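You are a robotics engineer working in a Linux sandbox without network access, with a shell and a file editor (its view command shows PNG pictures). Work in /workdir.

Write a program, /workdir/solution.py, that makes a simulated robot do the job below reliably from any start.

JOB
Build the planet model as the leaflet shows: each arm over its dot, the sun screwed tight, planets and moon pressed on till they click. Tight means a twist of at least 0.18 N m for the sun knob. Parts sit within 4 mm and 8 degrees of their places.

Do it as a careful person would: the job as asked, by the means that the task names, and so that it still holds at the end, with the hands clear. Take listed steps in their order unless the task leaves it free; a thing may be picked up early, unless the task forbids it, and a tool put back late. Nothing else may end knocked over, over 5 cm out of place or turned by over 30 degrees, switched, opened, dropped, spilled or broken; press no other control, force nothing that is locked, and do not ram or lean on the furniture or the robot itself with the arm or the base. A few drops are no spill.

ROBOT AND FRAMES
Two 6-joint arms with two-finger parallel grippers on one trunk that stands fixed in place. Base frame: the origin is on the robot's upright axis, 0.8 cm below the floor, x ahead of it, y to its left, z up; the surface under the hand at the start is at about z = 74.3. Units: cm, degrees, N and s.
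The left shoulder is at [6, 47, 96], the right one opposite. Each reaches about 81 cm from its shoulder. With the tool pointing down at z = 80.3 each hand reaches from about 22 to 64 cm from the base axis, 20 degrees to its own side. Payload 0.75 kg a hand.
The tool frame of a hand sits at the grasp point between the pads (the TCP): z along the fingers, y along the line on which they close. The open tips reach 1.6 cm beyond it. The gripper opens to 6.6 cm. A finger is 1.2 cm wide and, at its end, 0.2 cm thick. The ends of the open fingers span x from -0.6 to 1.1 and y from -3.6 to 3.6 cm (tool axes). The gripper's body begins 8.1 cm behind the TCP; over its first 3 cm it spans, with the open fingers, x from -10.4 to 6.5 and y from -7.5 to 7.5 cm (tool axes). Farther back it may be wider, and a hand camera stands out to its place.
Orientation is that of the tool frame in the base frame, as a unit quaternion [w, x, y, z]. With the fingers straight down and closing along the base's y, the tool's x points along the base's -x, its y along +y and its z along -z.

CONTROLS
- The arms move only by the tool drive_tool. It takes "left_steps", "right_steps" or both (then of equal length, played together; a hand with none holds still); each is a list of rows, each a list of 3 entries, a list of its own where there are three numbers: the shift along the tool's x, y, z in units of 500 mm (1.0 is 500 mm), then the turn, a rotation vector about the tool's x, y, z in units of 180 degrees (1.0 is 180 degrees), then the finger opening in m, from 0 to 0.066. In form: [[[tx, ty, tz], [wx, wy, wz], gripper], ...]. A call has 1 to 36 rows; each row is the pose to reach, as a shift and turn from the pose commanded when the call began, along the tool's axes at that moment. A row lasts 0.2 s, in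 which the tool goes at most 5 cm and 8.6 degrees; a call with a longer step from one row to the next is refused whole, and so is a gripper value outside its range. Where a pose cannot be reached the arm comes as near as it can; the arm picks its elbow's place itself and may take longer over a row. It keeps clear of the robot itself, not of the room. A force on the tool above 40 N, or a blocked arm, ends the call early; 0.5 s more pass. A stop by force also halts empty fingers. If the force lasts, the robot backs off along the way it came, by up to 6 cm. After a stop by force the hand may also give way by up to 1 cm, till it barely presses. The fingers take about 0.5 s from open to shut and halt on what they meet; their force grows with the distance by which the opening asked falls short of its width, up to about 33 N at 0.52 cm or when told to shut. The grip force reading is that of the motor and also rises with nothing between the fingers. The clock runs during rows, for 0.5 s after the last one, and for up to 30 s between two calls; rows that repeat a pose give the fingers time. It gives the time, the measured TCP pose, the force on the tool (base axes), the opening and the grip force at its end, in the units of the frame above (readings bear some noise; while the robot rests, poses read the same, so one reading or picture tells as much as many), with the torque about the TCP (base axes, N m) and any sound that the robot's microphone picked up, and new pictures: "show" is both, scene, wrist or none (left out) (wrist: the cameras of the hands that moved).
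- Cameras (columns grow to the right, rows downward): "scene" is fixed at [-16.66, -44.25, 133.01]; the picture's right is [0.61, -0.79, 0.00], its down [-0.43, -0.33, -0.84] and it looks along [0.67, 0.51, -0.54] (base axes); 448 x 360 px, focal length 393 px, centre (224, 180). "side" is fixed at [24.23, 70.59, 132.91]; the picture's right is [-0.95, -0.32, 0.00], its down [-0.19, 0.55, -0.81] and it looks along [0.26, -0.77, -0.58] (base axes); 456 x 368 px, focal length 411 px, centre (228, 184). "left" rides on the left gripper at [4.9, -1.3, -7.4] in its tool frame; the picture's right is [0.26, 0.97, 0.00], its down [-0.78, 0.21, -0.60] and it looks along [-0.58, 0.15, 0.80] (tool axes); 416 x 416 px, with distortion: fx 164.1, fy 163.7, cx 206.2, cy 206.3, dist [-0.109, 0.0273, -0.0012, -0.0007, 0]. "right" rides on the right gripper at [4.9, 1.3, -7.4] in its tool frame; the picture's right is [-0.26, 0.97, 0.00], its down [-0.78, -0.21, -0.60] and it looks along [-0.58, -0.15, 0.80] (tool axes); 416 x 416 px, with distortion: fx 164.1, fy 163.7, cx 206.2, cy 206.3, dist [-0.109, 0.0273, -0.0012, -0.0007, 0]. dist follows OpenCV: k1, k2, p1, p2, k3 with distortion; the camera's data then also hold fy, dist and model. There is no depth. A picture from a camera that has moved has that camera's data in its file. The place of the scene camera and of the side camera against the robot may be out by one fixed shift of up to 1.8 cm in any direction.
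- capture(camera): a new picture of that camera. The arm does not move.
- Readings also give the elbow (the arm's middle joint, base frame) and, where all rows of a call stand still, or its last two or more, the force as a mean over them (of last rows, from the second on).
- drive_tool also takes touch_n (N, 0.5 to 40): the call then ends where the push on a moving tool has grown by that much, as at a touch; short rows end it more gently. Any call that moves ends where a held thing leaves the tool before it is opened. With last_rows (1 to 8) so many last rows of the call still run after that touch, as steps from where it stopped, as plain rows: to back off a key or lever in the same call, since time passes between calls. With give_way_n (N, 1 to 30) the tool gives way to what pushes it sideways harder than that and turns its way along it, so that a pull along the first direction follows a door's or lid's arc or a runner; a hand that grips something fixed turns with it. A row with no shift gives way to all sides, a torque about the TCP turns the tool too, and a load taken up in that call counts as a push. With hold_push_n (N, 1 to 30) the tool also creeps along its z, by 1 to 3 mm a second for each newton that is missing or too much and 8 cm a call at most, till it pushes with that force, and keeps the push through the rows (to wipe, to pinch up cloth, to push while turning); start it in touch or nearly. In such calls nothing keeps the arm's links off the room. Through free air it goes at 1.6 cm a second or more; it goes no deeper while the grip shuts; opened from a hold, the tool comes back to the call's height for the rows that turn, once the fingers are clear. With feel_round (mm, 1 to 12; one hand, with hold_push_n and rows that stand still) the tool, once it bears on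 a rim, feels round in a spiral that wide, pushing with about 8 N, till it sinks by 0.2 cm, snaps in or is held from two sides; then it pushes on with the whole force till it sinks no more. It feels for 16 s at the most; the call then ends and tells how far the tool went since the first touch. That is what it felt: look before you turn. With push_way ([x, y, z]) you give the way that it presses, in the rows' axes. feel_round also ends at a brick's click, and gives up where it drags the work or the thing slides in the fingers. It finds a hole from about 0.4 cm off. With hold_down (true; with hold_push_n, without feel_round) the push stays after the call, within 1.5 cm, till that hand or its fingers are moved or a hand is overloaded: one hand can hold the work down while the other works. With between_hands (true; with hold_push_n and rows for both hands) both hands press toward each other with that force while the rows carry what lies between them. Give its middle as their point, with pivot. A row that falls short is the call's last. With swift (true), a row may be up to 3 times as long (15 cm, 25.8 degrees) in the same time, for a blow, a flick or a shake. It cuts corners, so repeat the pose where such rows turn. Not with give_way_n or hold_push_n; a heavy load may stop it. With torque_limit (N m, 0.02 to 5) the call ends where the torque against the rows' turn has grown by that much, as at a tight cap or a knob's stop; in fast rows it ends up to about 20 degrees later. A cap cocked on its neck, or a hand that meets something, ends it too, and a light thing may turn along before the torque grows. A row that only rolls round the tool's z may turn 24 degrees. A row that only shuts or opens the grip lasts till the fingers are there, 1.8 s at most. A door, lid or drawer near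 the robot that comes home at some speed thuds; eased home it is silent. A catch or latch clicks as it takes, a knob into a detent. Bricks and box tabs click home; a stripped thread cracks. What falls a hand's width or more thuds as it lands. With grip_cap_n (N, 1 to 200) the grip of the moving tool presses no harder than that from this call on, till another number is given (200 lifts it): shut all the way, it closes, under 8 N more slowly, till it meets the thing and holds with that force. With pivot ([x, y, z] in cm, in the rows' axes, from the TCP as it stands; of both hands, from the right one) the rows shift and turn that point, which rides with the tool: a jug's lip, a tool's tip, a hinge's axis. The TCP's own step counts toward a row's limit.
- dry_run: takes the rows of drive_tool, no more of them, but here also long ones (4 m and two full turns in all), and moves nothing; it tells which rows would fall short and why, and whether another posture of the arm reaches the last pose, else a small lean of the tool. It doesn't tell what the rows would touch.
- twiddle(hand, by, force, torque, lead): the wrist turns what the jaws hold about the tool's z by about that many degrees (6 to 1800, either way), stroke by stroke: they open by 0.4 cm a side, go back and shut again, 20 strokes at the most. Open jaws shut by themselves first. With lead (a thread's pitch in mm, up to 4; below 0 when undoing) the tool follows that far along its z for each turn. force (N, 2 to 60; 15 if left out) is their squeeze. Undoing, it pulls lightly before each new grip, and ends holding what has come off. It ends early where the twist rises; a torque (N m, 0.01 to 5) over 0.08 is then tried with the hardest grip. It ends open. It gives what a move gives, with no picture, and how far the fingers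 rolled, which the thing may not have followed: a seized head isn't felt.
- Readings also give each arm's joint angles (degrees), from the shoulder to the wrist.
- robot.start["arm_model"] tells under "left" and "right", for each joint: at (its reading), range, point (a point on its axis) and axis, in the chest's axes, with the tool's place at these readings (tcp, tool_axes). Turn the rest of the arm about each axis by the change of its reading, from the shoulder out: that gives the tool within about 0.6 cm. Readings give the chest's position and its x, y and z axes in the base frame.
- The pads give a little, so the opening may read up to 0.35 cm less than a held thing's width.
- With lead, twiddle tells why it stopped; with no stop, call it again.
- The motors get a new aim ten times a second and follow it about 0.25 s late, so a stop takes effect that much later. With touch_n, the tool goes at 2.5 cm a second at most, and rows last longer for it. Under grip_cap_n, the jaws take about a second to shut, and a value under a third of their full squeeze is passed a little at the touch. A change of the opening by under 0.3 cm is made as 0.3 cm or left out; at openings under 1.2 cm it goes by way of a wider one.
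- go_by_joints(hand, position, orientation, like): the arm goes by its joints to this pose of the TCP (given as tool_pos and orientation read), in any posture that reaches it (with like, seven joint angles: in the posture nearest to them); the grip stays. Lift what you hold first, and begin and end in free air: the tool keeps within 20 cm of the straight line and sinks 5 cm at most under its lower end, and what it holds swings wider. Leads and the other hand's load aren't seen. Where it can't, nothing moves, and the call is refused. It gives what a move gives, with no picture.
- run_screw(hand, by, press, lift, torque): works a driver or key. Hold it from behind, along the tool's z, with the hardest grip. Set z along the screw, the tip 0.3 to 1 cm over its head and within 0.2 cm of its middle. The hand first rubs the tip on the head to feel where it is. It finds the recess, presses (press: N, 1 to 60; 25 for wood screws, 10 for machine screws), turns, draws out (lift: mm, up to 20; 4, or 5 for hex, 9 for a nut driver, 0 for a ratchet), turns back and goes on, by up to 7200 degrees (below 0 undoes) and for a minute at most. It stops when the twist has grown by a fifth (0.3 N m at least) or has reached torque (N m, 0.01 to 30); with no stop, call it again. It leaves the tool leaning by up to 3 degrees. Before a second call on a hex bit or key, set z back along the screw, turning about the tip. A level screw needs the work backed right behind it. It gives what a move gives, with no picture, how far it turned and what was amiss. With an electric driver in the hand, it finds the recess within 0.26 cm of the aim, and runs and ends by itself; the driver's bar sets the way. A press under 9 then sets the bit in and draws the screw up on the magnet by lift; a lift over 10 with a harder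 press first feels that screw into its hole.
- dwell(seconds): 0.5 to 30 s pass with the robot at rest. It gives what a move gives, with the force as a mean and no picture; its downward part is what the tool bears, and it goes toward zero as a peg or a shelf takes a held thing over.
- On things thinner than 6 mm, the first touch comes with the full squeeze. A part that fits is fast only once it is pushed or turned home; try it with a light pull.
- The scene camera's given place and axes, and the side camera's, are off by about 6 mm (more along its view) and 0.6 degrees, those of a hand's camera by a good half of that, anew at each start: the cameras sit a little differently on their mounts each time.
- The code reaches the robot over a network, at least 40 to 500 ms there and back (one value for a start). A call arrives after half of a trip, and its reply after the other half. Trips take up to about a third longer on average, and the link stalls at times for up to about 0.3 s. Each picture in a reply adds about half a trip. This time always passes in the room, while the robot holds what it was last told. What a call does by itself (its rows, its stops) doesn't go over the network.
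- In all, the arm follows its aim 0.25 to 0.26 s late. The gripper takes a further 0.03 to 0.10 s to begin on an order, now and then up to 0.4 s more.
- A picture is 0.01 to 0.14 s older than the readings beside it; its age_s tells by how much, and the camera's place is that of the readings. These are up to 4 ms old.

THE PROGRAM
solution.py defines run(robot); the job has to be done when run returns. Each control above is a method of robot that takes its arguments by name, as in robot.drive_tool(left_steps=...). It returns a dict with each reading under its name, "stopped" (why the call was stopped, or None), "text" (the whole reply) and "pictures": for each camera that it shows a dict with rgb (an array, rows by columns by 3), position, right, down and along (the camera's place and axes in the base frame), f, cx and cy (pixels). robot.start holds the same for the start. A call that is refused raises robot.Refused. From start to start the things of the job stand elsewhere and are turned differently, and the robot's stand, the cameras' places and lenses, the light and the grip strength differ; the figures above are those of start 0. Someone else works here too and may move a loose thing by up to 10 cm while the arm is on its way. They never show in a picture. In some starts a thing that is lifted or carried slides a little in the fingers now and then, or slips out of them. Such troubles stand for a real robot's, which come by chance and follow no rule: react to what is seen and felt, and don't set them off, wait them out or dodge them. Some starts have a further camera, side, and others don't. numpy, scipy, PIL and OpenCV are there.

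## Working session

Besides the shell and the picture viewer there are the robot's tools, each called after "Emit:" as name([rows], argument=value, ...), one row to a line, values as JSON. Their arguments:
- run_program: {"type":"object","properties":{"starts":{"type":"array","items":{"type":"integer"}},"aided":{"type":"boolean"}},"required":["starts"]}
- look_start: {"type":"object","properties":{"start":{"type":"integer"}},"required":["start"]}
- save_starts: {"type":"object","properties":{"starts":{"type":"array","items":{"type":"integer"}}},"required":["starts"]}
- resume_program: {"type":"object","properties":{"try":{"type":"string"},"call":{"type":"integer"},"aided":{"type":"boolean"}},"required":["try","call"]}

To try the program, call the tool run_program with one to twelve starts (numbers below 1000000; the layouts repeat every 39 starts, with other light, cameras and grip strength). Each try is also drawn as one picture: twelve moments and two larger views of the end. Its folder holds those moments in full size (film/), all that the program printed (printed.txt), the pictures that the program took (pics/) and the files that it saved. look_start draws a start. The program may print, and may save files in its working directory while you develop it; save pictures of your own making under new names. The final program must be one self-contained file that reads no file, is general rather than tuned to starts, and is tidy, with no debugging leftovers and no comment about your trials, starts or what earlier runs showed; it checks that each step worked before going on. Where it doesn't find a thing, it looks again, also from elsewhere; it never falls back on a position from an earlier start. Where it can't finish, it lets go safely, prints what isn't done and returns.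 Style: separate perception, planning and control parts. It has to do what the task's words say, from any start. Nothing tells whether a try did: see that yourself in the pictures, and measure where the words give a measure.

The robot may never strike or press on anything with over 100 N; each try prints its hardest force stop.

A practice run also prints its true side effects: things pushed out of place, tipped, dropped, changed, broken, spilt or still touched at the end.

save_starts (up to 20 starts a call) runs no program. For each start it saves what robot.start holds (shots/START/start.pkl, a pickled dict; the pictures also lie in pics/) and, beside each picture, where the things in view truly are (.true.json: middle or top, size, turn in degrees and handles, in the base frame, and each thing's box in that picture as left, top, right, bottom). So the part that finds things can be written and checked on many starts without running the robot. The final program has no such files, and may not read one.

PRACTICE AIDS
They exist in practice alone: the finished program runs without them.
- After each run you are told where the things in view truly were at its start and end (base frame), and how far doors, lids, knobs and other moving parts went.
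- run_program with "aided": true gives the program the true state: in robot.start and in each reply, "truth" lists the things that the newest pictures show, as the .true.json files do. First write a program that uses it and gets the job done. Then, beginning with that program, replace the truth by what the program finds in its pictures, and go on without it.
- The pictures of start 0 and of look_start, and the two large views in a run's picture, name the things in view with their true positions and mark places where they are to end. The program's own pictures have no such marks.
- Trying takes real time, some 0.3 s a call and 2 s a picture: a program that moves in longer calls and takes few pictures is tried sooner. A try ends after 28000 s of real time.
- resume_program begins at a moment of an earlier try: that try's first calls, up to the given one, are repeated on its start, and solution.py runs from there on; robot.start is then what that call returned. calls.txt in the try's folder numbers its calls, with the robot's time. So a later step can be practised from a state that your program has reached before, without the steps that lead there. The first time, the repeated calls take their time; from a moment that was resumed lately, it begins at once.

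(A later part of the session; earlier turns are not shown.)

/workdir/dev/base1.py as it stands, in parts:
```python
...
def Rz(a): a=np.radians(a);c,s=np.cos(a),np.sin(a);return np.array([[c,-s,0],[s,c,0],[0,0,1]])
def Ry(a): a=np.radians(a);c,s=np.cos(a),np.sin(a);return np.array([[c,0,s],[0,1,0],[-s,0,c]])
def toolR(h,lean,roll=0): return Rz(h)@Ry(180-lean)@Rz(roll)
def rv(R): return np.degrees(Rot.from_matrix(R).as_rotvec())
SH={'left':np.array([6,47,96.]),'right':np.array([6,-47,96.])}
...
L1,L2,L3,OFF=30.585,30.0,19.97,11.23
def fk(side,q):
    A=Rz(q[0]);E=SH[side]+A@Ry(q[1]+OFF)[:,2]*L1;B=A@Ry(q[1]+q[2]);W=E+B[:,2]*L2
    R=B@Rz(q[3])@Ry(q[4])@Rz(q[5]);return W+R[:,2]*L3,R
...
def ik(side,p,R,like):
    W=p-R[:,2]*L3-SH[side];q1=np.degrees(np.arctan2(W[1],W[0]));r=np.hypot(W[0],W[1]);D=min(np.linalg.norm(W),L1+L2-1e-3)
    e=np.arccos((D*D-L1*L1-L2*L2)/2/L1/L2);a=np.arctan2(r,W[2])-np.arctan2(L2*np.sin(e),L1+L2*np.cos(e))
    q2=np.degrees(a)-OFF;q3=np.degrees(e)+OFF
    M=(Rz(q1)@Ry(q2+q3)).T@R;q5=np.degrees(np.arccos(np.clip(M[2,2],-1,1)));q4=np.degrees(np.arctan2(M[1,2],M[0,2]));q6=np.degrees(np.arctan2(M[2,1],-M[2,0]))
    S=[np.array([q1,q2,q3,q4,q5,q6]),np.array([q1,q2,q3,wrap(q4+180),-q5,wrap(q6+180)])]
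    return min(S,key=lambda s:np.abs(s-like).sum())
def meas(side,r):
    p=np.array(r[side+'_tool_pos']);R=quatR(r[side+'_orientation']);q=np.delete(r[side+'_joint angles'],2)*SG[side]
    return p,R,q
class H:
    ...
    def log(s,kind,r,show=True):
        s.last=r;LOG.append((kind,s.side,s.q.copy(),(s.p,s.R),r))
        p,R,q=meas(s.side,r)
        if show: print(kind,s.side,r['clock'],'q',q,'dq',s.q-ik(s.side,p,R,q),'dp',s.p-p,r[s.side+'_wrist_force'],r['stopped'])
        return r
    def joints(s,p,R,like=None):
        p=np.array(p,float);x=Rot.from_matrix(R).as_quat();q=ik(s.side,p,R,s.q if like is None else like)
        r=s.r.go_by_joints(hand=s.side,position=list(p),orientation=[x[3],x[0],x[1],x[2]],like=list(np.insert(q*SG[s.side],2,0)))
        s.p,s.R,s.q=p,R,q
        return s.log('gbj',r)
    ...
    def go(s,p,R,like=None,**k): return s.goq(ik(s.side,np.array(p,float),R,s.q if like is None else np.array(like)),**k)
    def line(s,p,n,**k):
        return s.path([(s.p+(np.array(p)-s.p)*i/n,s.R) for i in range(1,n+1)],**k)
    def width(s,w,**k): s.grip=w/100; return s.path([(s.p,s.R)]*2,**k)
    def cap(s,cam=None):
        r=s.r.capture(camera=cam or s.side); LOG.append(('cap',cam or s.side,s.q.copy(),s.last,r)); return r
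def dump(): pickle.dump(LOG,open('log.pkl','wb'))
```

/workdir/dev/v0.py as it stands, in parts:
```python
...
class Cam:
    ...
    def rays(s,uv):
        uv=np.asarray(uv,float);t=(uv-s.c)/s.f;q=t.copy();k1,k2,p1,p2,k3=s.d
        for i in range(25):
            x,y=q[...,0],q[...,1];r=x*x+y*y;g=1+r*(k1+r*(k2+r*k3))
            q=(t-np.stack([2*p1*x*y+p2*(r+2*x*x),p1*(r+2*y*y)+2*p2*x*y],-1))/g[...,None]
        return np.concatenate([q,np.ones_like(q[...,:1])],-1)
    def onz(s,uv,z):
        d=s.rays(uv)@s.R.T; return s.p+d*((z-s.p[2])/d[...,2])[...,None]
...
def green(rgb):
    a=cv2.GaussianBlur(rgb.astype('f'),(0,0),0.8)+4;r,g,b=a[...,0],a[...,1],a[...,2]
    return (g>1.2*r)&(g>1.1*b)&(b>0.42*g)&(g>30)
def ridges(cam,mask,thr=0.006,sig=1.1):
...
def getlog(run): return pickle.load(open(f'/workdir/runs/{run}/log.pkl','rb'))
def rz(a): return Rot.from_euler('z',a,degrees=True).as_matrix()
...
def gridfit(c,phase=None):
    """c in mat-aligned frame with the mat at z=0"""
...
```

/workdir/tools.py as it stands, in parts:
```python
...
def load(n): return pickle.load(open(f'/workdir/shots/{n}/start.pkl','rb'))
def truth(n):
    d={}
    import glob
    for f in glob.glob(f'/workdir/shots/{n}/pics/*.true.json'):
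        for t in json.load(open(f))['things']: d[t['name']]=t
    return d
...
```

View /workdir/tmp/a.png

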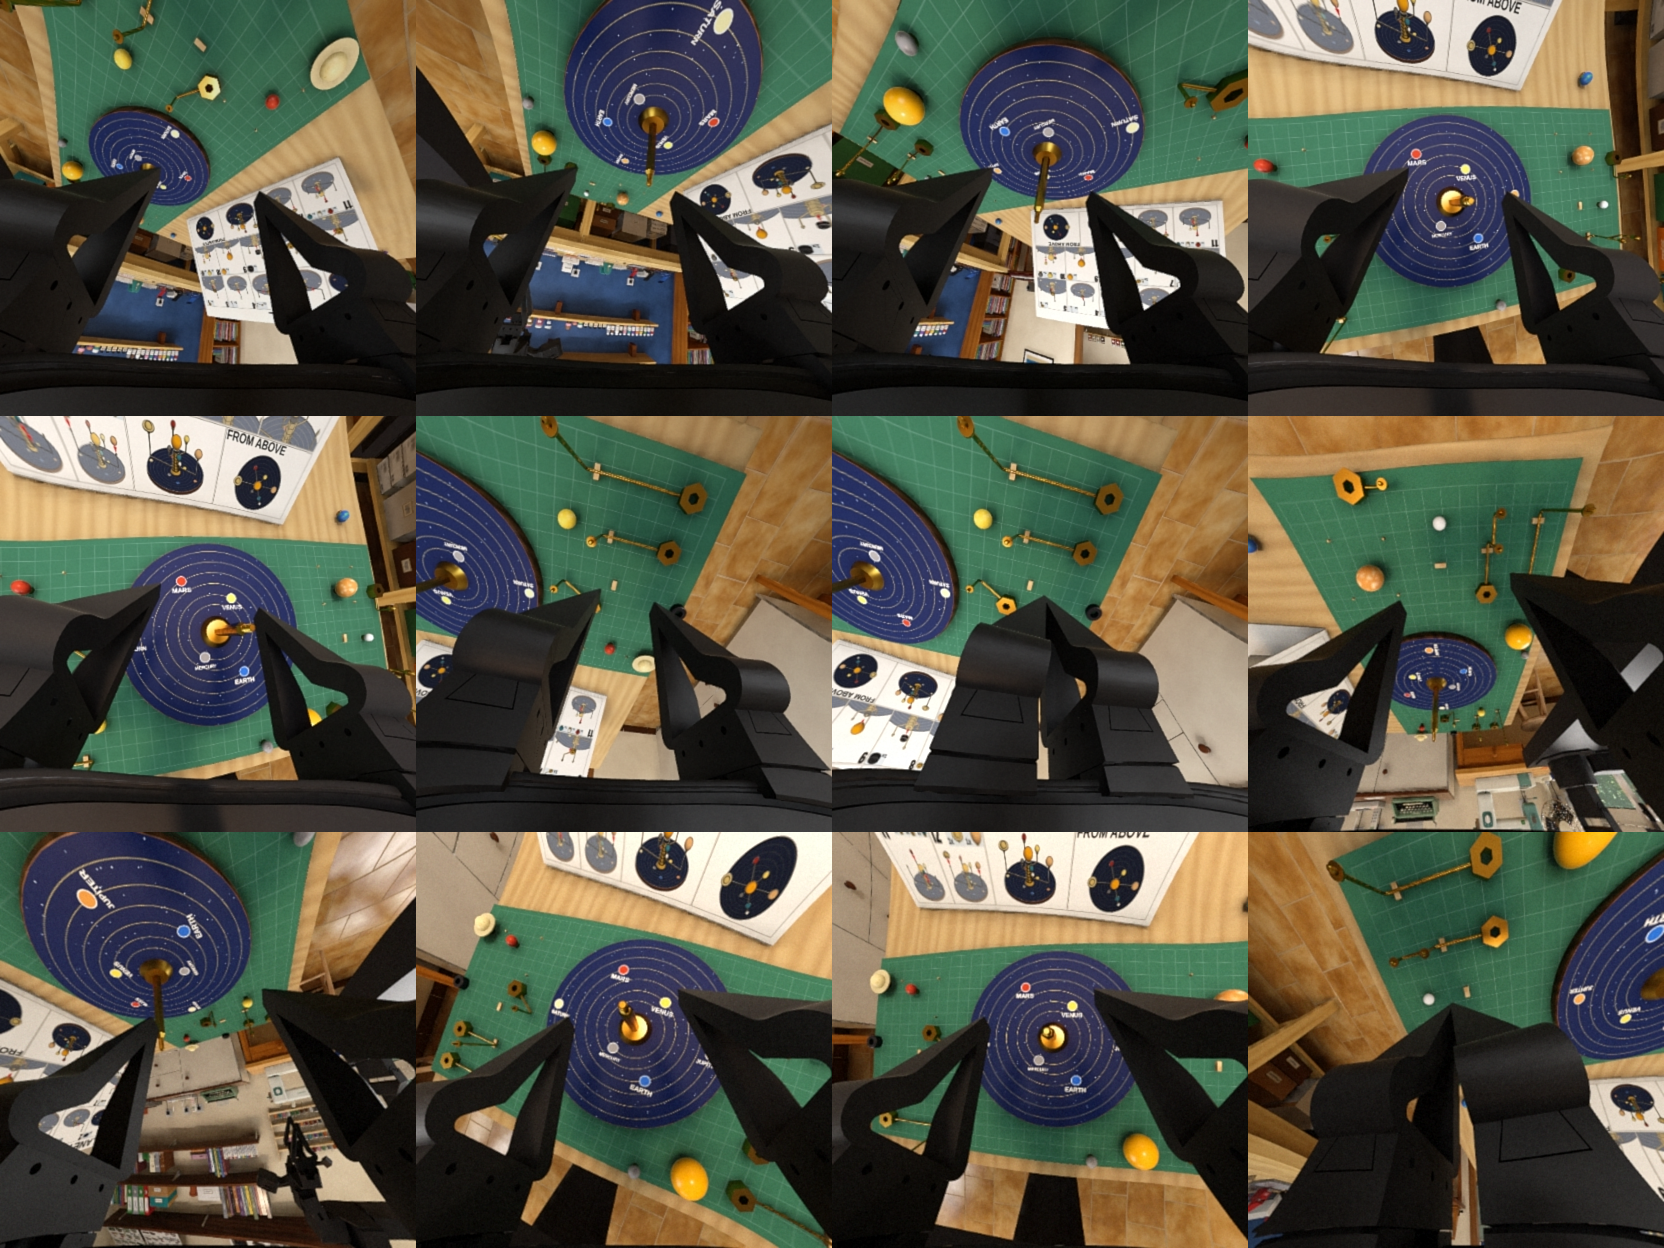

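```bash
cd /workdir/dev; cat >> v0.py <<'EOF'
def blue(rgb):
    a=cv2.medianBlur(rgb,5).astype('f')+4;r,g,b=a[...,0],a[...,1],a[...,2]
    return (b>1.3*r)&(b>1.35*g)&(b>35)
def dialmask(c,cen=(0,0),rad=16):
    m=cv2.erode(cv2.morphologyEx(blue(c.rgb).astype('u1'),cv2.MORPH_CLOSE,np.ones((5,5))),np.ones((3,3)))>0
    return m
EOF
cat > t4.py <<'EOF'
from v0 import *
from base1 import meas,ik,fk
np.set_printoptions(precision=3,suppress=True,linewidth=170)
OUT={}
for run,n in (('005_start0',0),('005_start14',14)):
  L=getlog(run);T=truth(n)['star dial'];O=np.r_[T['centre'][:2],T['foot_top_z'][0]];Y=rz(-90-T['yaw']);C=[]
  for e in L:
    if e[0]!='cap': continue
    side=e[1];c=Cam(e[4]['pictures'][side]);c.side=side;c.read=e[3];c.R=Y@c.R;c.p=Y@(c.p-O);p0,R0=c.p,c.R
    o=gridfit(c)
    if o is None or o[1]>0.25: continue
    uv,nn,w=ridges(c,dialmask(c),0.03);X=c.onz(uv,1.6);k=(np.hypot(X[:,0],X[:,1])<15)&((X-c.p)@c.R[:,2]>0);uv=uv[k];nn=nn[k];X=X[k]
    if len(uv)<300: continue
    rad=np.array([3.6,5.2,6.8,8.4,10,11.6])
    g=np.mgrid[-3:3:0.1,-3:3:0.1].reshape(2,-1).T;r=np.linalg.norm(X[None,::4,:2]-g[:,None],axis=2);sc=np.exp(-(np.abs(r[...,None]-rad).min(-1)/0.15)**2).mean(1)
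    x=np.r_[g[sc.argmax()],1.6]
    def res(x,full=False):
        r=np.linalg.norm(c.onz(uv,x[2])[:,:2]-x[:2],axis=1);r2=np.linalg.norm(c.onz(uv+nn,x[2])[:,:2]-x[:2],axis=1);i=np.abs(r[:,None]-rad).argmin(1)
        if full: return np.array([np.median(r[(i==k)&(abs(r-rad[k])<0.25)]) for k in range(6)])
        return (r-rad[i])/np.maximum(abs(r2-r),0.04)
    s=least_squares(res,x,loss='cauchy',f_scale=0.3)
    c.dial=s.x;c.uv=uv;c.nn=nn;c.pr,c.Rr=p0,R0;C.append(c)
    if len(C)%3==0: print(side,o[0],round(o[1],2),len(uv),(s.x[:2]+1)%2-1,s.x[2].round(3),np.median(abs(s.fun)).round(2),res(s.x,True))
  ph=np.angle(np.mean([np.exp(1j*np.pi*c.dial[:2]) for c in C],0))/np.pi
  for c in C: c.p=c.p-np.r_[np.round((c.dial[:2]-ph)/2)*2+ph,0]
  OUT[n]=(O,Y,C)
pickle.dump(OUT,open('../tmp/C1.pkl','wb'))
EOF
python3 t4.py 2>&1 | grep -v Warn
```

```text
left 2135 0.13 1747 [ 0.374 -0.256] 1.068 0.11 [ 3.787  5.192  6.796  8.398 10.004 11.611]
left 1890 0.11 618 [ 0.345 -0.512] 1.289 0.13 [ 3.782  5.19   6.792  8.403  9.998 11.602]
left 3136 0.1 812 [ 0.406 -0.421] 1.11 0.09 [ 3.798  5.19   6.784  8.394  9.998 11.605]
left 2545 0.12 1402 [ 0.43  -0.231] 1.217 0.09 [ 3.782  5.191  6.79   8.396 10.004 11.602]
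left 2306 0.13 1889 [ 0.481 -0.197] 1.296 0.09 [ 3.789  5.191  6.794  8.398 10.001 11.603]
left 2176 0.13 1632 [ 0.215 -0.064] 1.19 0.1 [ 3.786  5.187  6.793  8.395 10.002 11.607]
left 2235 0.16 1628 [ 0.221 -0.038] 1.182 0.09 [ 3.784  5.189  6.793  8.397 10.    11.607]
left 2473 0.14 1038 [ 0.406 -0.32 ] 1.454 0.09 [ 3.789  5.198  6.794  8.401 10.005 11.605]
right 2253 0.15 1789 [0.366 0.288] 1.145 0.11 [ 3.785  5.187  6.788  8.398  9.999 11.602]
right 2397 0.16 651 [0.429 0.298] 1.437 0.09 [ 3.808  5.208  6.809  8.406 10.002 11.597]
right 2938 0.13 1341 [0.261 0.353] 1.176 0.08 [ 3.788  5.192  6.792  8.397 10.001 11.601]
right 1065 0.14 1843 [0.385 0.308] 1.285 0.08 [ 3.786  5.182  6.792  8.397 10.    11.601]
right 1289 0.13 1715 [0.342 0.312] 1.271 0.08 [ 3.784  5.188  6.79   8.397  9.999 11.602]
right 2045 0.16 1664 [0.211 0.049] 1.196 0.08 [ 3.785  5.194  6.794  8.396 10.    11.605]
right 2389 0.15 1154 [0.35  0.263] 1.31 0.1 [ 3.791  5.191  6.797  8.4   10.003 11.603]
right 2152 0.15 1497 [0.345 0.276] 1.305 0.1 [ 3.791  5.194  6.794  8.395 10.004 11.605]
left 1986 0.14 1769 [ 0.36  -0.273] 1.076 0.11 [ 3.784  5.19   6.797  8.401 10.006 11.605]
left 1789 0.13 567 [ 0.315 -0.525] 1.297 0.13 [ 3.785  5.164  6.798  8.392 10.012 11.597]
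left 2910 0.12 846 [ 0.379 -0.41 ] 1.156 0.1 [ 3.769  5.194  6.781  8.399  9.998 11.605]
left 2334 0.12 1368 [ 0.425 -0.255] 1.203 0.09 [ 3.787  5.188  6.792  8.398 10.002 11.603]
left 2297 0.13 1829 [ 0.473 -0.211] 1.285 0.11 [ 3.782  5.188  6.791  8.4   10.001 11.604]
left 2092 0.14 1603 [ 0.205 -0.088] 1.186 0.1 [ 3.789  5.187  6.787  8.399 10.004 11.605]
left 2197 0.17 1661 [ 0.211 -0.064] 1.17 0.1 [ 3.786  5.187  6.785  8.398 10.004 11.606]
left 2377 0.16 1355 [ 0.426 -0.376] 1.362 0.11 [ 3.778  5.186  6.796  8.405 10.002 11.609]
right 1722 0.23 1611 [0.403 0.41 ] 0.935 0.13 [ 3.778  5.185  6.797  8.401  9.994 11.594]
right 1798 0.18 848 [0.379 0.395] 1.216 0.12 [ 3.795  5.188  6.78   8.394 10.005 11.599]
right 2277 0.22 505 [0.383 0.623] 0.963 0.14 [ 3.764  5.178  6.788  8.373  9.993 11.605]
right 3088 0.21 727 [0.483 0.374] 1.362 0.15 [ 3.802  5.186  6.785  8.385 10.015 11.601]
right 1396 0.18 1834 [0.44  0.231] 1.252 0.09 [ 3.782  5.184  6.794  8.393 10.    11.603]
right 1417 0.17 2056 [0.379 0.228] 1.314 0.11 [ 3.79   5.189  6.792  8.396 10.    11.604]
right 1737 0.23 1706 [0.222 0.023] 1.194 0.11 [ 3.783  5.187  6.794  8.396  9.999 11.608]
right 2249 0.18 748 [0.402 0.397] 1.336 0.08 [ 3.783  5.191  6.794  8.399 10.002 11.602]
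right 2057 0.19 1249 [0.402 0.412] 1.325 0.09 [ 3.785  5.193  6.795  8.395 10.003 11.603]
```

```bash
cd /workdir/dev; cat > t5.py <<'EOF'
from v0 import *
np.set_printoptions(precision=4,suppress=True,linewidth=170)
OUT=pickle.load(open('../tmp/C1.pkl','rb'))
for n in OUT:
  O,Y,C=OUT[n]
  if n==0: C=[c for c in C if c.read['clock']<40]
  ph=np.angle(np.mean([np.exp(1j*np.pi*c.dial[:2]) for c in OUT[n][2]],0))/np.pi
  for c in C:
    m=cv2.erode(cv2.morphologyEx(green(c.rgb).astype('u1'),cv2.MORPH_CLOSE,np.ones((3,3))),np.ones((7,7)))>0
    uv,nn,w=ridges(c,m);X=c.onz(uv,0);t=c.onz(uv+nn[:,::-1]*[1,-1],0)-X;t/=np.linalg.norm(t,axis=1)[:,None];ax=np.abs(t[:,:2]).argmin(1);I=np.arange(len(ax));s=np.abs((c.onz(uv+nn,0)-X)[I,ax])
    k=(abs(t[I,ax])<0.15)&(s<0.3)&(c.rays(uv)@c.R[2]<0);c.g=(uv[k],ax[k],s[k])
    r=np.linalg.norm(c.onz(c.uv,1.2)[:,:2],axis=1);c.s=np.maximum(abs(np.linalg.norm(c.onz(c.uv+c.nn,1.2)[:,:2],axis=1)-r),0.04);c.c0=c.c.copy();c.f0=c.f.copy()
  G=np.r_[2,2,-ph,1.2,3.8,5.2,6.8,8.4,10,0,0,0,0,0]
  def res(c,x,G):
    d=Cam.__new__(Cam);d.__dict__.update(c.__dict__);d.p=c.p+x[:3];d.R=Rot.from_rotvec(x[3:]).as_matrix()@c.R;d.c=c.c0+G[10:12];d.f=c.f0+G[12:14];d.d=c.d+[G[14],0,0,0,0]
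    uv,ax,s=c.g;X=d.onz(uv,0)[np.arange(len(ax)),ax];P=G[:2][ax];e=((X-G[2:4][ax]+P/2)%P-P/2)/s
    r=np.linalg.norm(d.onz(c.uv,G[4])[:,:2],axis=1);rad=np.r_[G[5:10],11.6];i=np.abs(r[:,None]-rad).argmin(1)
    return np.r_[e,(r-rad[i])/c.s]
  for it,sc in enumerate([3,3,2,2,1,1,.5,.5,.3,.3,.3,.3,.3]):
    nG=10 if it<9 else 15
    S=np.eye(nG)*1e-6;b=np.zeros(nG);st=[];E=[]
    for c in C:
      z=np.zeros(6);e=res(c,z,G);Jx=np.array([(res(c,d*1e-5,G)-e)/1e-5 for d in np.eye(6)]).T;Jg=np.array([(res(c,z,G+d*1e-5)-e)/1e-5 for d in np.eye(15)[:nG]]).T
      w=1/(1+(e/sc)**2)**2*(abs(Jx).max(1)<1e4)*(abs(Jg).max(1)<1e4);A=np.linalg.inv(Jx.T@(Jx*w[:,None]));B=Jx.T@(Jg*w[:,None]);bx=Jx.T@(w*e)
      S+=Jg.T@(Jg*w[:,None])-B.T@A@B;b+=Jg.T@(w*e)-B.T@A@bx;st.append((A,B,bx));E.append(np.median(abs(e)))
    dg=-np.linalg.solve(S,b);G[:nG]+=dg
    for c,(A,B,bx) in zip(C,st):
      x=-A@(bx+B@dg);c.p=c.p+x[:3];c.R=Rot.from_rotvec(x[3:]).as_matrix()@c.R
    if it in(8,12): print(n,G,np.mean(E))
  for c in C: c.c=c.c0+G[10:12];c.f=c.f0+G[12:14];c.d=c.d+[G[14],0,0,0,0]
  OUT[n]=(O,Y,C)
  if n==14:
    for a in (0,1):
      X=np.concatenate([c.onz(c.g[0],0)[(c.g[1]==a)&(c.g[2]<0.15),a] for c in C]);k=np.round((X-G[2+a])/G[a]);e=X-G[2+a]-k*G[a]
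      print([(int(i),int((k==i).sum()),round(float(np.median(e[k==i])),3)) for i in np.unique(k) if (k==i).sum()>30])
pickle.dump(OUT,open('../tmp/C2.pkl','wb'))
EOF
time python3 t5.py 2>&1 | grep -v Warn
```

```text
0 [ 2.0381  2.035  -0.1923  0.0171  1.6446  3.7808  5.184   6.7895  8.3949  9.9981  0.      0.      0.      0.      0.    ] 0.11694423567960034
0 [ 2.0391  2.0346 -0.1934  0.015   1.6505  3.7838  5.1881  6.7885  8.3927  9.9959 -0.3427 -0.1126  0.181   0.0994 -0.0003] 0.1074595161426555
14 [ 2.0374  2.0366 -0.2114  0.0004  1.6584  3.7825  5.1859  6.7896  8.3942  9.9975  0.      0.      0.      0.      0.    ] 0.14634689642534518
14 [ 2.0378  2.0364 -0.2077 -0.0056  1.6613  3.7827  5.186   6.789   8.3929  9.9964 -0.3705  0.083   0.2246  0.1917 -0.0003] 0.14011519723392454
[(-9, 5128, 0.0), (-8, 4252, -0.009), (-7, 5573, 0.005), (-6, 6370, -0.004), (-5, 3818, -0.005), (-4, 3901, 0.014), (-3, 4581, 0.001), (-2, 2900, -0.003), (-1, 2302, -0.003), (0, 1742, -0.002), (1, 1510, -0.005), (2, 1145, 0.003), (3, 1215, -0.003), (4, 1054, 0.003), (5, 1090, 0.001), (6, 982, 0.002), (7, 839, -0.006)]
[(-17, 243, 0.635), (-16, 1758, -0.045), (-15, 1709, -0.034), (-14, 1370, -0.006), (-13, 1748, 0.009), (-12, 1578, 0.025), (-11, 1869, 0.021), (-10, 1315, 0.011), (-9, 1595, 0.016), (-8, 2172, 0.001), (-7, 2086, -0.006), (-6, 1147, -0.011), (-5, 735, -0.01), (-4, 835, -0.019), (-3, 549, -0.008), (-2, 533, -0.013), (-1, 511, -0.029), (0, 411, -0.033), (1, 402, -0.052), (2, 458, -0.048), (3, 494, -0.016), (4, 522, 0.008), (5, 914, 0.026), (6, 1592, 0.026), (7, 2336, 0.017), (8, 1717, 0.005), (9, 1956, 0.003), (10, 1635, -0.01), (11, 1728, -0.005), (12, 1811, 0.001), (13, 1886, -0.003), (14, 1403, -0.006), (15, 1121, -0.001), (16, 1405, -0.007), (17, 87, -0.831)]
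real	0m37.443s
user	0m37.427s
sys	0m0.198s
```

```bash
cd /workdir/dev; cat > t6.py <<'EOF'
from v0 import *
np.set_printoptions(precision=3,suppress=True,linewidth=170)
OUT=pickle.load(open('../tmp/C2.pkl','rb'))
for n in OUT:
  O,Y,C=OUT[n]
  LX=np.arange(-9,8)*2.038-0.2;LY=np.arange(-16,17)*2.036;LL=np.r_[LX,LY]
  G=np.r_[1.65,3.78,5.18,6.78,8.38,9.98,0,0,0,0,0]
  def res(c,x,G,full=False):
    d=Cam.__new__(Cam);d.__dict__.update(c.__dict__);d.p=c.p+x[:3];d.R=Rot.from_rotvec(x[3:]).as_matrix()@c.R;d.c=c.c0+G[6:8];d.f=c.f0+G[8:10];d.d=c.d.copy();d.d[0]=-0.109+G[10]
    uv,ax,s=c.g;X=d.onz(uv,0)[np.arange(len(ax)),ax];k=np.where(ax==0,np.abs(X[:,None]-LL[:17]).argmin(1),17+np.abs(X[:,None]-LL[17:]).argmin(1));e=(X-LL[k])/s
    r=np.linalg.norm(d.onz(c.uv,G[0])[:,:2],axis=1);rad=np.r_[G[1:6],11.585];i=np.abs(r[:,None]-rad).argmin(1)
    e=np.r_[e,(r-rad[i])/c.s]
    if full:
        J=np.zeros((len(e),50));J[np.arange(len(k)),k]=-1/s;return e,J
    return e
  for it,sc in enumerate([1,1,.5,.5,.3,.3,.3,.3]):
    nG=11
    S=np.eye(nG+50)*1e-3;b=np.zeros(nG+50);st=[];E=[]
    for c in C:
      z=np.zeros(6);e,JL=res(c,z,G,True);Jx=np.array([(res(c,d*1e-5,G)-e)/1e-5 for d in np.eye(6)]).T;Jg=np.c_[np.array([(res(c,z,G+d*1e-5)-e)/1e-5 for d in np.eye(nG)]).T,JL]
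      w=1/(1+(e/sc)**2)**2*(abs(Jx).max(1)<1e4)*(abs(Jg).max(1)<1e4);A=np.linalg.inv(Jx.T@(Jx*w[:,None]));B=Jx.T@(Jg*w[:,None]);bx=Jx.T@(w*e)
      S+=Jg.T@(Jg*w[:,None])-B.T@A@B;b+=Jg.T@(w*e)-B.T@A@bx;st.append((A,B,bx));E.append(np.median(abs(e)))
    dg=-np.linalg.solve(S,b);G[:nG]+=dg[:nG];LL+=dg[nG:]
    for c,(A,B,bx) in zip(C,st):
      x=-A@(bx+B@dg);c.p=c.p+x[:3];c.R=Rot.from_rotvec(x[3:]).as_matrix()@c.R
  print(n,G,np.mean(E));print(LL[[0,9,16,17,33,49]]);print(np.diff(LL[:17]));print(np.diff(LL[17:]))
  for c in C: c.c=c.c0+G[6:8];c.f=c.f0+G[8:10];c.d[0]=-0.109+G[10]
pickle.dump(OUT,open('../tmp/C3.pkl','wb'))
EOF
time python3 t6.py 2>&1 | grep -v Warn
```

```text
0 [ 1.651  3.779  5.182  6.78   8.383  9.983 -0.403 -0.066  0.173  0.032 -0.   ] 0.09975415949247646
[-18.514  -0.211  14.035 -32.576  -0.058  32.483]
[2.03  2.04  2.03  2.036 2.035 2.027 2.033 2.039 2.032 2.029 2.041 2.037 2.038 2.031 2.037 2.034]
[2.036 2.036 2.036 2.083 2.141 1.857 2.152 1.973 2.03  2.008 2.024 2.041 2.029 2.016 2.026 2.031 2.051 2.034 2.06  2.047 2.041 2.036 2.04  2.021 2.025 2.024 2.035 2.028
 2.028 2.025 2.022 2.024]
14 [ 1.641  3.778  5.18   6.78   8.382  9.983 -0.419 -0.294  0.038  0.001 -0.   ] 0.12633779967857847
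[-18.513  -0.222  14.012 -32.584  -0.049  32.475]
[2.024 2.042 2.028 2.036 2.044 2.023 2.028 2.033 2.034 2.029 2.042 2.029 2.043 2.034 2.032 2.024]
[2.045 2.063 2.054 2.053 2.031 2.026 2.03  2.009 2.025 2.03  2.031 2.026 2.032 2.027 2.019 2.035 2.021 2.043 2.069 2.059 2.049 2.031 2.026 2.019 2.025 2.017 2.032 2.033
 2.025 2.024 2.027 2.023]
real	0m25.658s
user	0m50.454s
sys	0m0.211s
```

```bash
cd /workdir/dev; cat > t7.py <<'EOF'
from v0 import *
from base1 import *
np.set_printoptions(precision=2,suppress=True,linewidth=190)
OUT=pickle.load(open('../tmp/C3.pkl','rb'))
def grav(side,q):
    def U(q):
        A=Rz(q[0]);E=A@Ry(q[1]+OFF)[:,2]*L1;B=A@Ry(q[1]+q[2]);W=E+B[:,2]*L2;R=B@Rz(q[3])@Ry(q[4])@Rz(q[5])
        return 0.8*0.7*E[2]+0.75*(E[2]+0.6*(W[2]-E[2]))+0.8*(W+R@[-1.5,0,9])[2]
    return np.array([(U(q+d*1e-3)-U(q))/1e-3*57.3*0.0981 for d in np.eye(6)])
for n in OUT:
  O,Y,C=OUT[n];L=getlog(f'005_start{n}');QC={e[3]['clock']:e[2] for e in L if e[0]=='cap'}
  prev={};DIR={}
  for e in L:
    if e[0]!='cap':
        d=e[2]-prev.get(e[1],e[2])
        if abs(d).max()>0.01: last=np.sign(d)
        elif e[1] not in prev: last=np.zeros(6)
        DIR[e[4]['clock']]=last;prev[e[1]]=e[2]
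  for side in('left','right'):
    Cs=[c for c in C if c.side==side]
    if len(Cs)<5: continue
    D=[]
    for c in Cs:
        p,R,q=meas(side,c.read);q2=ik(side,p,R,q);D.append((q2,Y.T@c.p+O,Y.T@c.R,R.T@(c.p0-p),R.T@c.R0,grav(side,q2),DIR[c.read['clock']],q2-q))
    t0=np.mean([d[3] for d in D],0);R0=Rot.from_matrix([d[4] for d in D]).mean().as_matrix()
    print(n,side,len(D),'mount',t0,np.std([d[3] for d in D],0),rv(R0),'ikdiff',np.mean([d[7] for d in D],0),np.std([d[7] for d in D],0))
    def res(x,pr):
        E=[]
        for q,pc,Rc,_,_,g,dr,_ in D:
            p,R=fk(side,q+x[:6]+x[6:12]*g+x[24:30]*dr+x[30:36]*np.tanh(g/0.05)+x[36:42]*q/100);B=Rot.from_rotvec(np.radians(x[21:24])).as_matrix();p=SH[side]+B@(p-SH[side])+x[18:21];R=B@R
            E.append(np.r_[(p+R@(t0+x[12:15])-pc)/0.1,rv(R@Rot.from_rotvec(np.radians(x[15:18])).as_matrix()@R0@Rc.T)/0.2])
        return np.r_[np.ravel(E),x/pr]
    for name,pr in dict(off=[3]*6+[1e-4]*6+[.4]*3+[.5]*3+[1e-4]*24,sag=[3]*6+[1]*6+[.4]*3+[.5]*3+[1e-4]*24,sagplay=[3]*6+[1]*6+[.4]*3+[.5]*3+[1e-4]*6+[.5]*12+[1e-4]*6,base=[3]*6+[1]*6+[.4]*3+[.5]*3+[.5]*6+[1e-4]*18,gain=[3]*6+[1]*6+[.4]*3+[.5]*3+[1e-4]*18+[1]*6,all=[3]*6+[1]*6+[.4]*3+[.5]*27).items():
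        pr=np.array(pr);s=least_squares(res,np.zeros(42),args=(pr,),x_scale=pr);e=s.fun[:-42].reshape(-1,6)*([.1]*3+[.2]*3)
        print('  ',name,e.std(0),s.x[pr>1e-3] if name in('sag','all') else '')
EOF
time python3 t7.py 2>&1 | grep -v Warn
```

```text
0 left 16 mount [ 4.82 -1.25 -7.46] [0.02 0.02 0.02] [-31.15 -24.    72.47] ikdiff [ 0.   -0.02  0.04 -0.01 -0.07 -0.02] [0.03 0.04 0.05 0.07 0.07 0.06]
   off [0.12 0.13 0.05 0.1  0.08 0.05] 
   sag [0.13 0.11 0.03 0.11 0.09 0.05] [ 0.13 -0.78  1.71  0.53  0.33  2.68 -0.   -0.08  0.5   0.23 -0.13  0.01  0.68  0.11 -0.69  0.2  -0.    0.04]
   sagplay [0.12 0.1  0.03 0.12 0.07 0.07] 
   base [0.06 0.08 0.04 0.07 0.07 0.05] 
   gain [0.09 0.08 0.02 0.1  0.08 0.11] 
   all [0.03 0.05 0.03 0.07 0.04 0.06] [-0.44 -0.5   0.41  0.53  0.27  1.95  0.   -0.11  0.41 -0.12  0.07  0.    0.66  0.08 -0.32 -0.12 -0.04  0.02  0.31  0.69  0.47 -0.15  0.01 -0.01  0.02  0.02  0.06  0.04  0.05  0.05 -0.
  0.01 -0.01  0.04 -0.12  0.    0.48 -0.01  0.63 -0.13  0.15 -0.04]
14 left 26 mount [ 4.82 -1.26 -7.46] [0.04 0.03 0.03] [-31.15 -23.98  72.48] ikdiff [ 0.   -0.01  0.03  0.   -0.04 -0.07] [0.04 0.04 0.06 0.08 0.07 0.1 ]
   off [0.16 0.16 0.08 0.2  0.16 0.13] 
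   sag [0.17 0.16 0.07 0.19 0.17 0.13] [ 1.51 -1.13  1.74 -3.89 -1.18  5.2   0.   -0.01  0.11 -0.15  0.31 -0.01  0.69 -0.27 -0.8   0.04  0.17  0.16]
   sagplay [0.15 0.15 0.07 0.17 0.17 0.15] 
   base [0.09 0.08 0.05 0.08 0.09 0.07] 
   gain [0.12 0.09 0.06 0.12 0.17 0.18] 
   all [0.05 0.05 0.03 0.07 0.05 0.09] [ 0.94 -1.14 -0.66 -3.43 -0.42  4.2  -0.   -0.14  0.04 -0.25 -0.09 -0.02  0.7  -0.37 -0.29 -0.03  0.07  0.14  0.11  0.92  0.27 -0.46 -0.06  0.03  0.01  0.02  0.04  0.05  0.04  0.03 -0.
  0.03  0.02  0.03  0.08 -0.12  0.9   0.14  0.89 -0.02  0.18  0.03]
14 right 26 mount [ 4.86  1.26 -7.42] [0.03 0.03 0.03] [-25.75 -33.38 100.83] ikdiff [ 0.   -0.   -0.01 -0.01  0.01  0.05] [0.03 0.04 0.07 0.09 0.08 0.1 ]
   off [0.09 0.11 0.09 0.12 0.11 0.14] 
   sag [0.07 0.08 0.04 0.12 0.09 0.12] [-0.21 -1.53  2.28 -0.05  1.29  0.06  0.   -0.17  0.66  0.54  0.59  0.07 -0.09 -0.19  0.19 -0.11  0.12  0.02]
   sagplay [0.07 0.07 0.04 0.11 0.09 0.1 ] 
   base [0.07 0.05 0.05 0.09 0.07 0.12] 
   gain [0.04 0.04 0.03 0.11 0.08 0.13] 
   all [0.05 0.04 0.03 0.07 0.06 0.11] [-0.67 -0.53 -0.06  0.06  1.02 -0.17 -0.   -0.14  0.33  0.43 -0.2   0.01 -0.11 -0.15  0.36 -0.13  0.05  0.01 -0.27 -0.08  0.38  0.06 -0.21 -0.02 -0.01 -0.    0.02  0.02  0.03  0.05  0.
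  0.01  0.   -0.04  0.18  0.03  0.69  0.02  0.75  0.02  0.39 -0.01]
real	0m9.625s
user	0m17.540s
sys	0m0.123s
```

```bash
cd /workdir; cat dev/base1.py - > solution.py <<'EOF'
def run(robot):
    T={t['name']:t for t in robot.start['truth']}
    D=np.array(T['star dial']['centre']);D[2]=T['star dial']['foot_top_z'][0]
    L=H(robot,'left');R=H(robot,'right');rng=np.random.default_rng(0)
    try:
        L.joints([36,34,104],toolR(0,0)); R.joints([36,-34,104],toolR(0,0))
        L.go([40,10,100],toolR(0,0)); R.go([40,-12,103],toolR(90,60)); R.cap(); L.cap(); R.cap('scene'); R.cap('side')
        L.go([40,10,100],toolR(-90,0)); R.cap()
        L.go([40,14,100],toolR(90,0)); R.cap()
        R.go([36,-34,104],toolR(0,0))
        h=L;sg=1
        hd=np.degrees(np.arctan2(*(D-SH[h.side])[1::-1]))
        h.go(D+[-8,8*sg,26],toolR(hd-20,35,180),like=[0,0,0,0,600,0])
        h.go(D+[0,0,22],h.R)
        h.line(D+[0,0,18],4)
        print('same')
        for i in range(10): h.line(h.p,1)
        print('same3')
        for i in range(6): h.line(h.p,4)
        print('descents')
        for i in range(8):
            h.line(D+[0,0,22],2);h.line(D+[0,0,18],4 if i<4 else 16)
        print('tiny')
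        for i in range(12): h.line(h.p-[0,0,0.15],1)
        print('press')
        h.line(D+[0,0,22],2)
        h.go([50,24,95],h.R);h.width(0)
        h.line([50,24,77.5],8)
        for i in range(9): h.line(h.p-[0,0,1],3)
        for i in range(5): h.line(h.p+[0,0,1.8],3)
        z=[[[0,0,0],[0,0,0],0]]
        r=robot.drive_tool(left_steps=z*25,hold_push_n=20,push_way=list(h.R.T@[0,0,-1]));h.log('drive',r);print(r['text'])
        r=robot.drive_tool(left_steps=z*3);h.log('drive',r);print(r['text'])
        h.line(h.p+[0,0,10],5)
        h.line(h.p-[0,0,12],12,touch_n=3);print(h.last['text'])
        h.line(h.p+[0,0,10],5)
    finally: dump()
EOF
```

```text
(no output)
```

Emit:
run_program(starts=[0], aided=true)

```text
start 0: the program ran to its end; ended at 115 s after 83 calls; force stops 2, the hardest at 40 N; side effects: none; picture: runs/006_start0/film.png
truly, at the start (base frame, cm): star dial middle [46.3, -3.0, 81.4], turned -95.0 degrees; saturn arm middle [32.8, 21.8, 80.1], turned -95.0 degrees; jupiter arm middle [29.0, -25.8, 79.4], turned -95.0 degrees; mars arm middle [43.3, 30.2, 78.8], turned 160.0 degrees; earth arm middle [35.0, -26.2, 78.1], turned -95.0 degrees; venus arm middle [43.9, 21.3, 77.5], turned -110.0 degrees; mercury arm middle [42.3, -31.0, 76.8], turned 100.0 degrees; spacer collar middle [51.9, 14.7, 75.7], turned 177.0 degrees; saturn ball middle [57.6, 28.4, 76.6], turned -136.0 degrees; jupiter ball middle [56.9, -23.8, 76.9], turned -107.0 degrees; mars ball middle [32.4, 32.2, 76.2], turned -6.0 degrees; earth ball middle [46.0, -19.3, 76.3], turned -1.0 degrees; moon ball middle [42.3, -18.1, 75.9], turned 75.0 degrees; venus ball middle [29.2, 11.1, 76.3], turned -83.0 degrees; mercury ball middle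 [29.8, -0.4, 76.1], turned -175.0 degrees; sun knob middle [30.5, -13.9, 77.3], turned -95.0 degrees
truly, at the end (base frame, cm): star dial middle [46.3, -3.0, 81.4], turned -95.0 degrees; saturn arm middle [32.8, 21.8, 80.1], turned -95.0 degrees; jupiter arm middle [29.0, -25.8, 79.4], turned -95.0 degrees; mars arm middle [43.4, 30.2, 78.8], turned 160.0 degrees; earth arm middle [35.0, -26.2, 78.1], turned -95.0 degrees; venus arm middle [43.9, 21.3, 77.5], turned -110.0 degrees; mercury arm middle [42.3, -31.0, 76.8], turned 100.0 degrees; spacer collar middle [51.9, 14.6, 75.7], turned 177.0 degrees; saturn ball middle [57.6, 28.4, 76.6], turned -136.0 degrees; jupiter ball middle [56.9, -23.8, 76.9], turned -107.0 degrees; mars ball middle [32.4, 32.1, 76.2], turned -6.0 degrees; earth ball middle [46.0, -19.3, 76.3], turned -1.0 degrees; moon ball middle [42.3, -18.1, 75.9], turned 75.0 degrees; venus ball middle [29.2, 11.1, 76.3], turned -83.0 degrees; mercury ball middle [29.8, -0.4, 76.1], turned -175.0 degrees; sun knob middle [30.6, -14.0, 77.3], turned -95.0 degrees
7  13.42   0.36 -13.24] dp [-2.42  0.86 -0.1 ] [-7.9, 3.0, 5.4] None
clock: 110.5
left_tool_pos: [52.42, 23.14, 77.6]
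left_orientation: [0.183, 0.761, -0.544, 0.303]
left_wrist_force: [-7.9, 3.0, 5.4]
left_mean force: [-7.38, 3.14, 4.51]
left_torque: [-0.04, 0.11, -0.09]
left_width: 0.0
left_grasp_force: 0.1
left_joint angles: [15.9, 39.1, 0.0, 100.9, 72.5, 32.6, 63.5]
left_elbow: [28.6, 40.6, 115.5]
right_tool_pos: [35.66, -33.98, 103.02]
right_orientation: [-0.019, -0.006, 1.0, -0.008]
right_wrist_force: [-2.2, -0.9, -1.1]
right_mean force: [-2.71, -1.05, -1.13]
right_torque: [-0.04, -0.11, -0.02]
right_width: 6.6
right_grasp_force: 0.1
right_joint angles: [23.6, -4.8, 0.0, 101.3, 0.1, 85.9, 22.9]
right_elbow: [9.1, -45.6, 126.4]
left joints allow a turn about the tool's z of: [240.0, -110.0]
chest position: [0.0, 0.01, 96.01]
chest axes: [[1.0, 0.0, 0.0], [0.0, 1.0, 0.0], [0.0, 0.0, 1.0]]
stops so far: 2, the hardest at 40 N
drive left 112.0 q [-15.5  26.2 101.9 -56.8  38.4 -81.9] dq [ -1.24  -2.53  -0.59  12.45   3.55 -13.25] dp [-1.69  0.47  0.78] [7.3, -2.0, -5.4] None
drive left 113.2 q [-15.5  26.2 102.  -57.6  37.8 -81. ] dq [-1.27 13.03  0.73 -5.13 -6.17  8.54] dp [ -1.9    0.46 -11.32] [2.8, -1.4, -0.4] stopped in row 2 (left hand): the force on the tool changed by as much as was asked; the commanded pose now lies on the row's line, as far along as the tool got
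clock: 113.2
left_tool_pos: [51.9, 23.54, 86.82]
left_orientation: [0.182, 0.758, -0.547, 0.305]
left_wrist_force: [2.8, -1.4, -0.4]
left_torque: [0.02, -0.11, 0.06]
left_width: 0.0
left_grasp_force: 0.1
left_joint angles: [15.5, 26.2, 0.0, 102.0, 57.6, 37.8, 81.0]
left_elbow: [23.91, 42.0, 120.3]
right_tool_pos: [35.66, -33.98, 103.02]
right_orientation: [-0.019, -0.006, 1.0, -0.008]
right_wrist_force: [-3.0, -1.3, -1.3]
right_torque: [-0.01, -0.07, -0.04]
right_width: 6.6
right_grasp_force: 0.0
right_joint angles: [23.6, -4.8, 0.0, 101.3, 0.1, 85.9, 22.9]
right_elbow: [9.1, -45.6, 126.4]
left joints allow a turn about the tool's z of: [250.0, -90.0]
chest position: [0.0, 0.01, 96.01]
chest axes: [[1.0, 0.0, 0.0], [0.0, 1.0, 0.0], [0.0, 0.0, 1.0]]
stops so far: 2, the hardest at 40 N
stopped in row 2 (left hand): the force on the tool changed by as much as was asked; the commanded pose now lies on the row's line, as far along as the tool got
drive left 114.8 q [-15.   15.3  99.5 -45.1  47.7 -97.4] dq [-1.76 10.69  2.58 -1.75 -7.88  5.55] dp [ -0.32  -0.29 -10.16] [-0.7, -0.9, -5.3] None
```

```bash
cd /workdir; f=runs/006_start0/printed.txt; grep -v "^left_\|^right_\|^chest" $f | sed -n '11,76p' | sed 's/^drive left //; s/q \[[^]]*\] dq//; s/None//' | cut -c1-330
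```

```text
same
27.5  [ 0.14 -0.84  0.16 -0.13 -0.24  0.01] dp [0.15 0.04 0.88] [2.2, -2.5, 3.4] 
28.3  [ 0.14 -0.84  0.16 -0.13 -0.24  0.01] dp [0.15 0.04 0.88] [1.4, -2.3, 3.7] 
29.1  [ 0.14 -0.84  0.16 -0.13 -0.24  0.01] dp [0.15 0.04 0.88] [0.7, -1.4, 3.7] 
29.8  [ 0.14 -0.84  0.16 -0.13 -0.24  0.01] dp [0.15 0.04 0.88] [1.9, -2.0, 4.5] 
30.6  [ 0.14 -0.84  0.16 -0.13 -0.24  0.01] dp [0.15 0.04 0.88] [1.5, -2.6, 3.2] 
31.4  [ 0.14 -0.84  0.16 -0.13 -0.24  0.01] dp [0.15 0.04 0.88] [2.5, -2.1, 4.3] 
32.1  [ 0.14 -0.84  0.16 -0.13 -0.24  0.01] dp [0.15 0.04 0.88] [2.2, -2.3, 3.8] 
32.9  [ 0.14 -0.84  0.16 -0.13 -0.24  0.01] dp [0.15 0.04 0.88] [1.6, -2.0, 3.5] 
33.7  [ 0.14 -0.84  0.16 -0.13 -0.24  0.01] dp [0.15 0.04 0.88] [1.4, -3.0, 3.6] 
34.5  [ 0.14 -0.84  0.16 -0.13 -0.24  0.01] dp [0.15 0.04 0.88] [2.0, -2.0, 3.5] 
same3
35.8  [ 0.14 -0.84  0.16 -0.13 -0.24  0.01] dp [0.15 0.04 0.88] [1.4, -2.7, 3.6] 
37.2  [ 0.14 -0.84  0.16 -0.13 -0.24  0.01] dp [0.15 0.04 0.88] [1.2, -2.2, 3.2] 
38.6  [ 0.14 -0.84  0.16 -0.13 -0.24  0.01] dp [0.15 0.04 0.88] [2.0, -2.1, 4.0] 
40.0  [ 0.14 -0.84  0.16 -0.13 -0.24  0.01] dp [0.15 0.04 0.88] [2.4, -2.7, 4.7] 
41.3  [ 0.14 -0.84  0.16 -0.13 -0.24  0.01] dp [0.15 0.04 0.88] [0.9, -1.9, 4.1] 
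42.7  [ 0.14 -0.84  0.16 -0.13 -0.24  0.01] dp [0.15 0.04 0.88] [1.0, -2.4, 3.2] 
descents
43.7  [ 0.16 -2.12 -0.9   0.04  0.11 -0.31] dp [ 0.34 -0.09  2.97] [-3.5, 3.4, -5.5] 
45.0  [ 0.17 -0.77 -0.14 -0.34 -0.09  0.42] dp [ 0.18 -0.03  1.  ] [3.1, -3.3, 3.6] 
46.0  [ 0.16 -2.16 -1.36  0.01  0.24 -0.32] dp [ 0.41 -0.2   3.31] [-0.2, 2.1, -5.5] 
47.4  [ 0.14 -0.9   0.11 -0.32 -0.47  0.36] dp [ 0.19 -0.05  1.03] [3.6, -4.2, 3.0] 
48.4  [ 0.16 -2.09 -1.31 -0.03  0.24 -0.29] dp [ 0.39 -0.19  3.21] [-0.7, 1.6, -4.5] 
49.7  [ 0.16 -0.83  0.05 -0.33 -0.46  0.39] dp [ 0.22 -0.05  1.  ] [3.6, -4.4, 3.9] 
50.7  [ 0.18 -2.07 -0.94 -0.21  0.13  0.13] dp [ 0.31 -0.13  2.96] [-3.1, 3.3, -4.9] 
52.2  [ 0.16 -0.88  0.07 -0.34 -0.41  0.47] dp [ 0.2  -0.04  1.03] [3.3, -4.4, 3.5] 
53.2  [ 0.17 -2.06 -1.51 -0.04  0.31 -0.14] dp [ 0.43 -0.22  3.3 ] [-0.3, 1.0, -5.7] 
56.9  [ 0.17 -0.81  0.2  -0.4  -0.52  0.46] dp [ 0.19 -0.02  0.88] [3.3, -3.2, 4.0] 
57.9  [ 0.17 -2.1  -1.05 -0.29  0.03  0.15] dp [ 0.34 -0.2   3.09] [-1.2, 2.7, -4.9] 
61.7  [ 0.18 -0.85 -0.14 -0.24 -0.28  0.14] dp [ 0.26 -0.04  1.11] [4.2, -4.2, 3.2] 
62.7  [ 0.16 -1.99 -1.69  0.09  0.37 -0.56] dp [ 0.47 -0.24  3.32] [-0.7, 0.9, -6.0] 
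66.5  [ 0.07 -0.81  0.33 -0.19 -0.55  0.21] dp [ 0.11 -0.02  0.78] [2.6, -2.3, 3.3] 
67.5  [ 0.11 -1.97 -1.47 -0.03  0.16 -0.17] dp [ 0.4  -0.28  3.19] [-0.1, 0.3, -5.1] 
71.2  [ 0.08 -0.73 -0.36 -0.23 -0.06  0.25] dp [ 0.17 -0.13  1.09] [4.0, -4.1, 2.5] 
tiny
72.0  [ 0.07 -0.72 -0.12 -0.29 -0.29  0.34] dp [ 0.15 -0.12  0.96] [-0.5, 0.9, 3.4] 
72.8  [ 0.11 -0.67 -0.12 -0.28 -0.25  0.21] dp [ 0.17 -0.08  0.89] [-1.8, 0.9, 3.2] 
73.5  [ 0.1  -0.61 -0.09 -0.31 -0.23  0.22] dp [ 0.14 -0.08  0.8 ] [2.1, -3.3, 2.5] 
74.3  [ 0.1  -0.52 -0.31 -0.26 -0.21  0.18] dp [ 0.2  -0.13  0.85] [-0.3, -0.5, 4.1] 
75.1  [ 0.12 -0.45 -0.44 -0.27 -0.04  0.17] dp [ 0.21 -0.12  0.83] [2.8, -3.8, 4.3] 
75.8  [ 0.12 -0.38 -0.3  -0.33 -0.23  0.26] dp [ 0.21 -0.12  0.7 ] [2.6, -2.0, 3.7] 
76.6  [ 0.11 -0.45 -0.17 -0.34 -0.3   0.27] dp [ 0.18 -0.11  0.69] [1.5, -2.4, 3.9] 
77.4  [ 0.07 -0.38 -0.37 -0.3  -0.15  0.27] dp [ 0.17 -0.16  0.73] [2.0, -2.7, 4.0] 
78.1  [ 0.1  -0.44 -0.15 -0.37 -0.29  0.39] dp [ 0.17 -0.11  0.67] [2.2, -3.5, 4.8] 
78.9  [ 0.07 -0.47 -0.32 -0.29 -0.11  0.26] dp [ 0.16 -0.14  0.79] [2.6, -2.9, 3.4] 
79.7  [ 0.1  -0.51 -0.32 -0.36  0.07  0.46] dp [ 0.13 -0.11  0.81] [1.7, -2.5, 4.4] 
80.5  [ 0.12 -0.41 -0.67 -0.28  0.06  0.31] dp [ 0.26 -0.18  0.93] [2.2, -2.8, 3.8] 
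press
81.4  [ 0.09 -1.79 -2.31  0.14  0.92 -0.52] dp [ 0.43 -0.34  3.44] [0.1, 0.5, -5.7] 
83.8  [ 0.29 -1.47 -0.2  -0.66  0.02  0.66] dp [0.25 0.03 1.47] [11.1, -3.2, -1.4] 
85.2  [ 0.28 -1.34 -0.42 -0.48 -0.03  0.38] dp [0.36 0.03 1.46] [8.1, -1.7, -1.8] 
87.3  [ 0.04 -0.14 -0.36 -0.58 -0.1   0.41] dp [ 0.38 -0.11  0.34] [0.5, -0.2, 3.1] 
88.7  [-0.02  0.44 -0.47 -0.39 -0.38  0.68] dp [ 0.31 -0.05 -0.14] [-9.6, 3.6, 12.4] 
89.9  [-0.13  1.3  -0.16  0.09 -0.87  0.56] dp [-0.14  0.17 -1.1 ] [-12.1, 5.2, 23.5] 
91.1  [-0.19  2.37 -0.21  0.68 -1.1   0.2 ] dp [-0.51  0.35 -2.08] [-15.1, 7.7, 31.4] 
92.2  [-0.37  3.42  0.17  0.28 -1.36  0.8 ] dp [-1.11  0.41 -3.14] [4.8, -1.1, -0.9] stopped in row 3 (left hand): the force on the tool passed its limit at 40 N (the readings are from after the stop); the commanded pose is now the measured one
93.4  [-0.43  4.67 -0.29  0.58 -1.84  0.61] dp [-1.23  0.55 -4.1 ] [-3.3, 2.7, 9.7] 
94.6  [-0.45  5.63 -0.14  0.66 -2.14  1.15] dp [-1.67  0.76 -5.06] [-11.2, 5.6, 21.7] 
95.8  [-0.47  6.63  0.01  0.33 -2.55  1.84] dp [-2.08  0.97 -6.04] [-13.7, 7.6, 27.7] 
96.9  [-0.46  7.54  0.11  0.79 -2.83  1.51] dp [-2.56  1.23 -7.  ] [-16.2, 7.2, 33.9] 
97.9  [-0.42  9.01 -0.35 -0.21 -3.17  2.9 ] dp [-2.69  1.36 -8.06] [-0.6, -1.1, -0.9] stopped in row 2 (left hand): the force on the tool passed its limit at 40 N (the readings are from after the stop); the commanded pose is now the measured one
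99.1  [-0.44  7.81  0.5  -0.66 -3.36  2.97] dp [-2.46  1.28 -7.29] [7.5, -3.1, -7.7] 
100.2  [-0.54  7.64  0.82 -0.28 -3.57  2.66] dp [-2.36  1.21 -7.3 ] [7.3, -3.6, -6.4] 
101.4  [-0.57  7.99  0.55 -0.04 -3.52  2.44] dp [-2.05  1.07 -7.44] [8.7, -3.4, -6.3] 
102.6  [-0.84  7.74  0.62  0.58 -3.71  1.68] dp [-1.87  0.84 -7.29] [9.7, -3.6, -5.8] 
```

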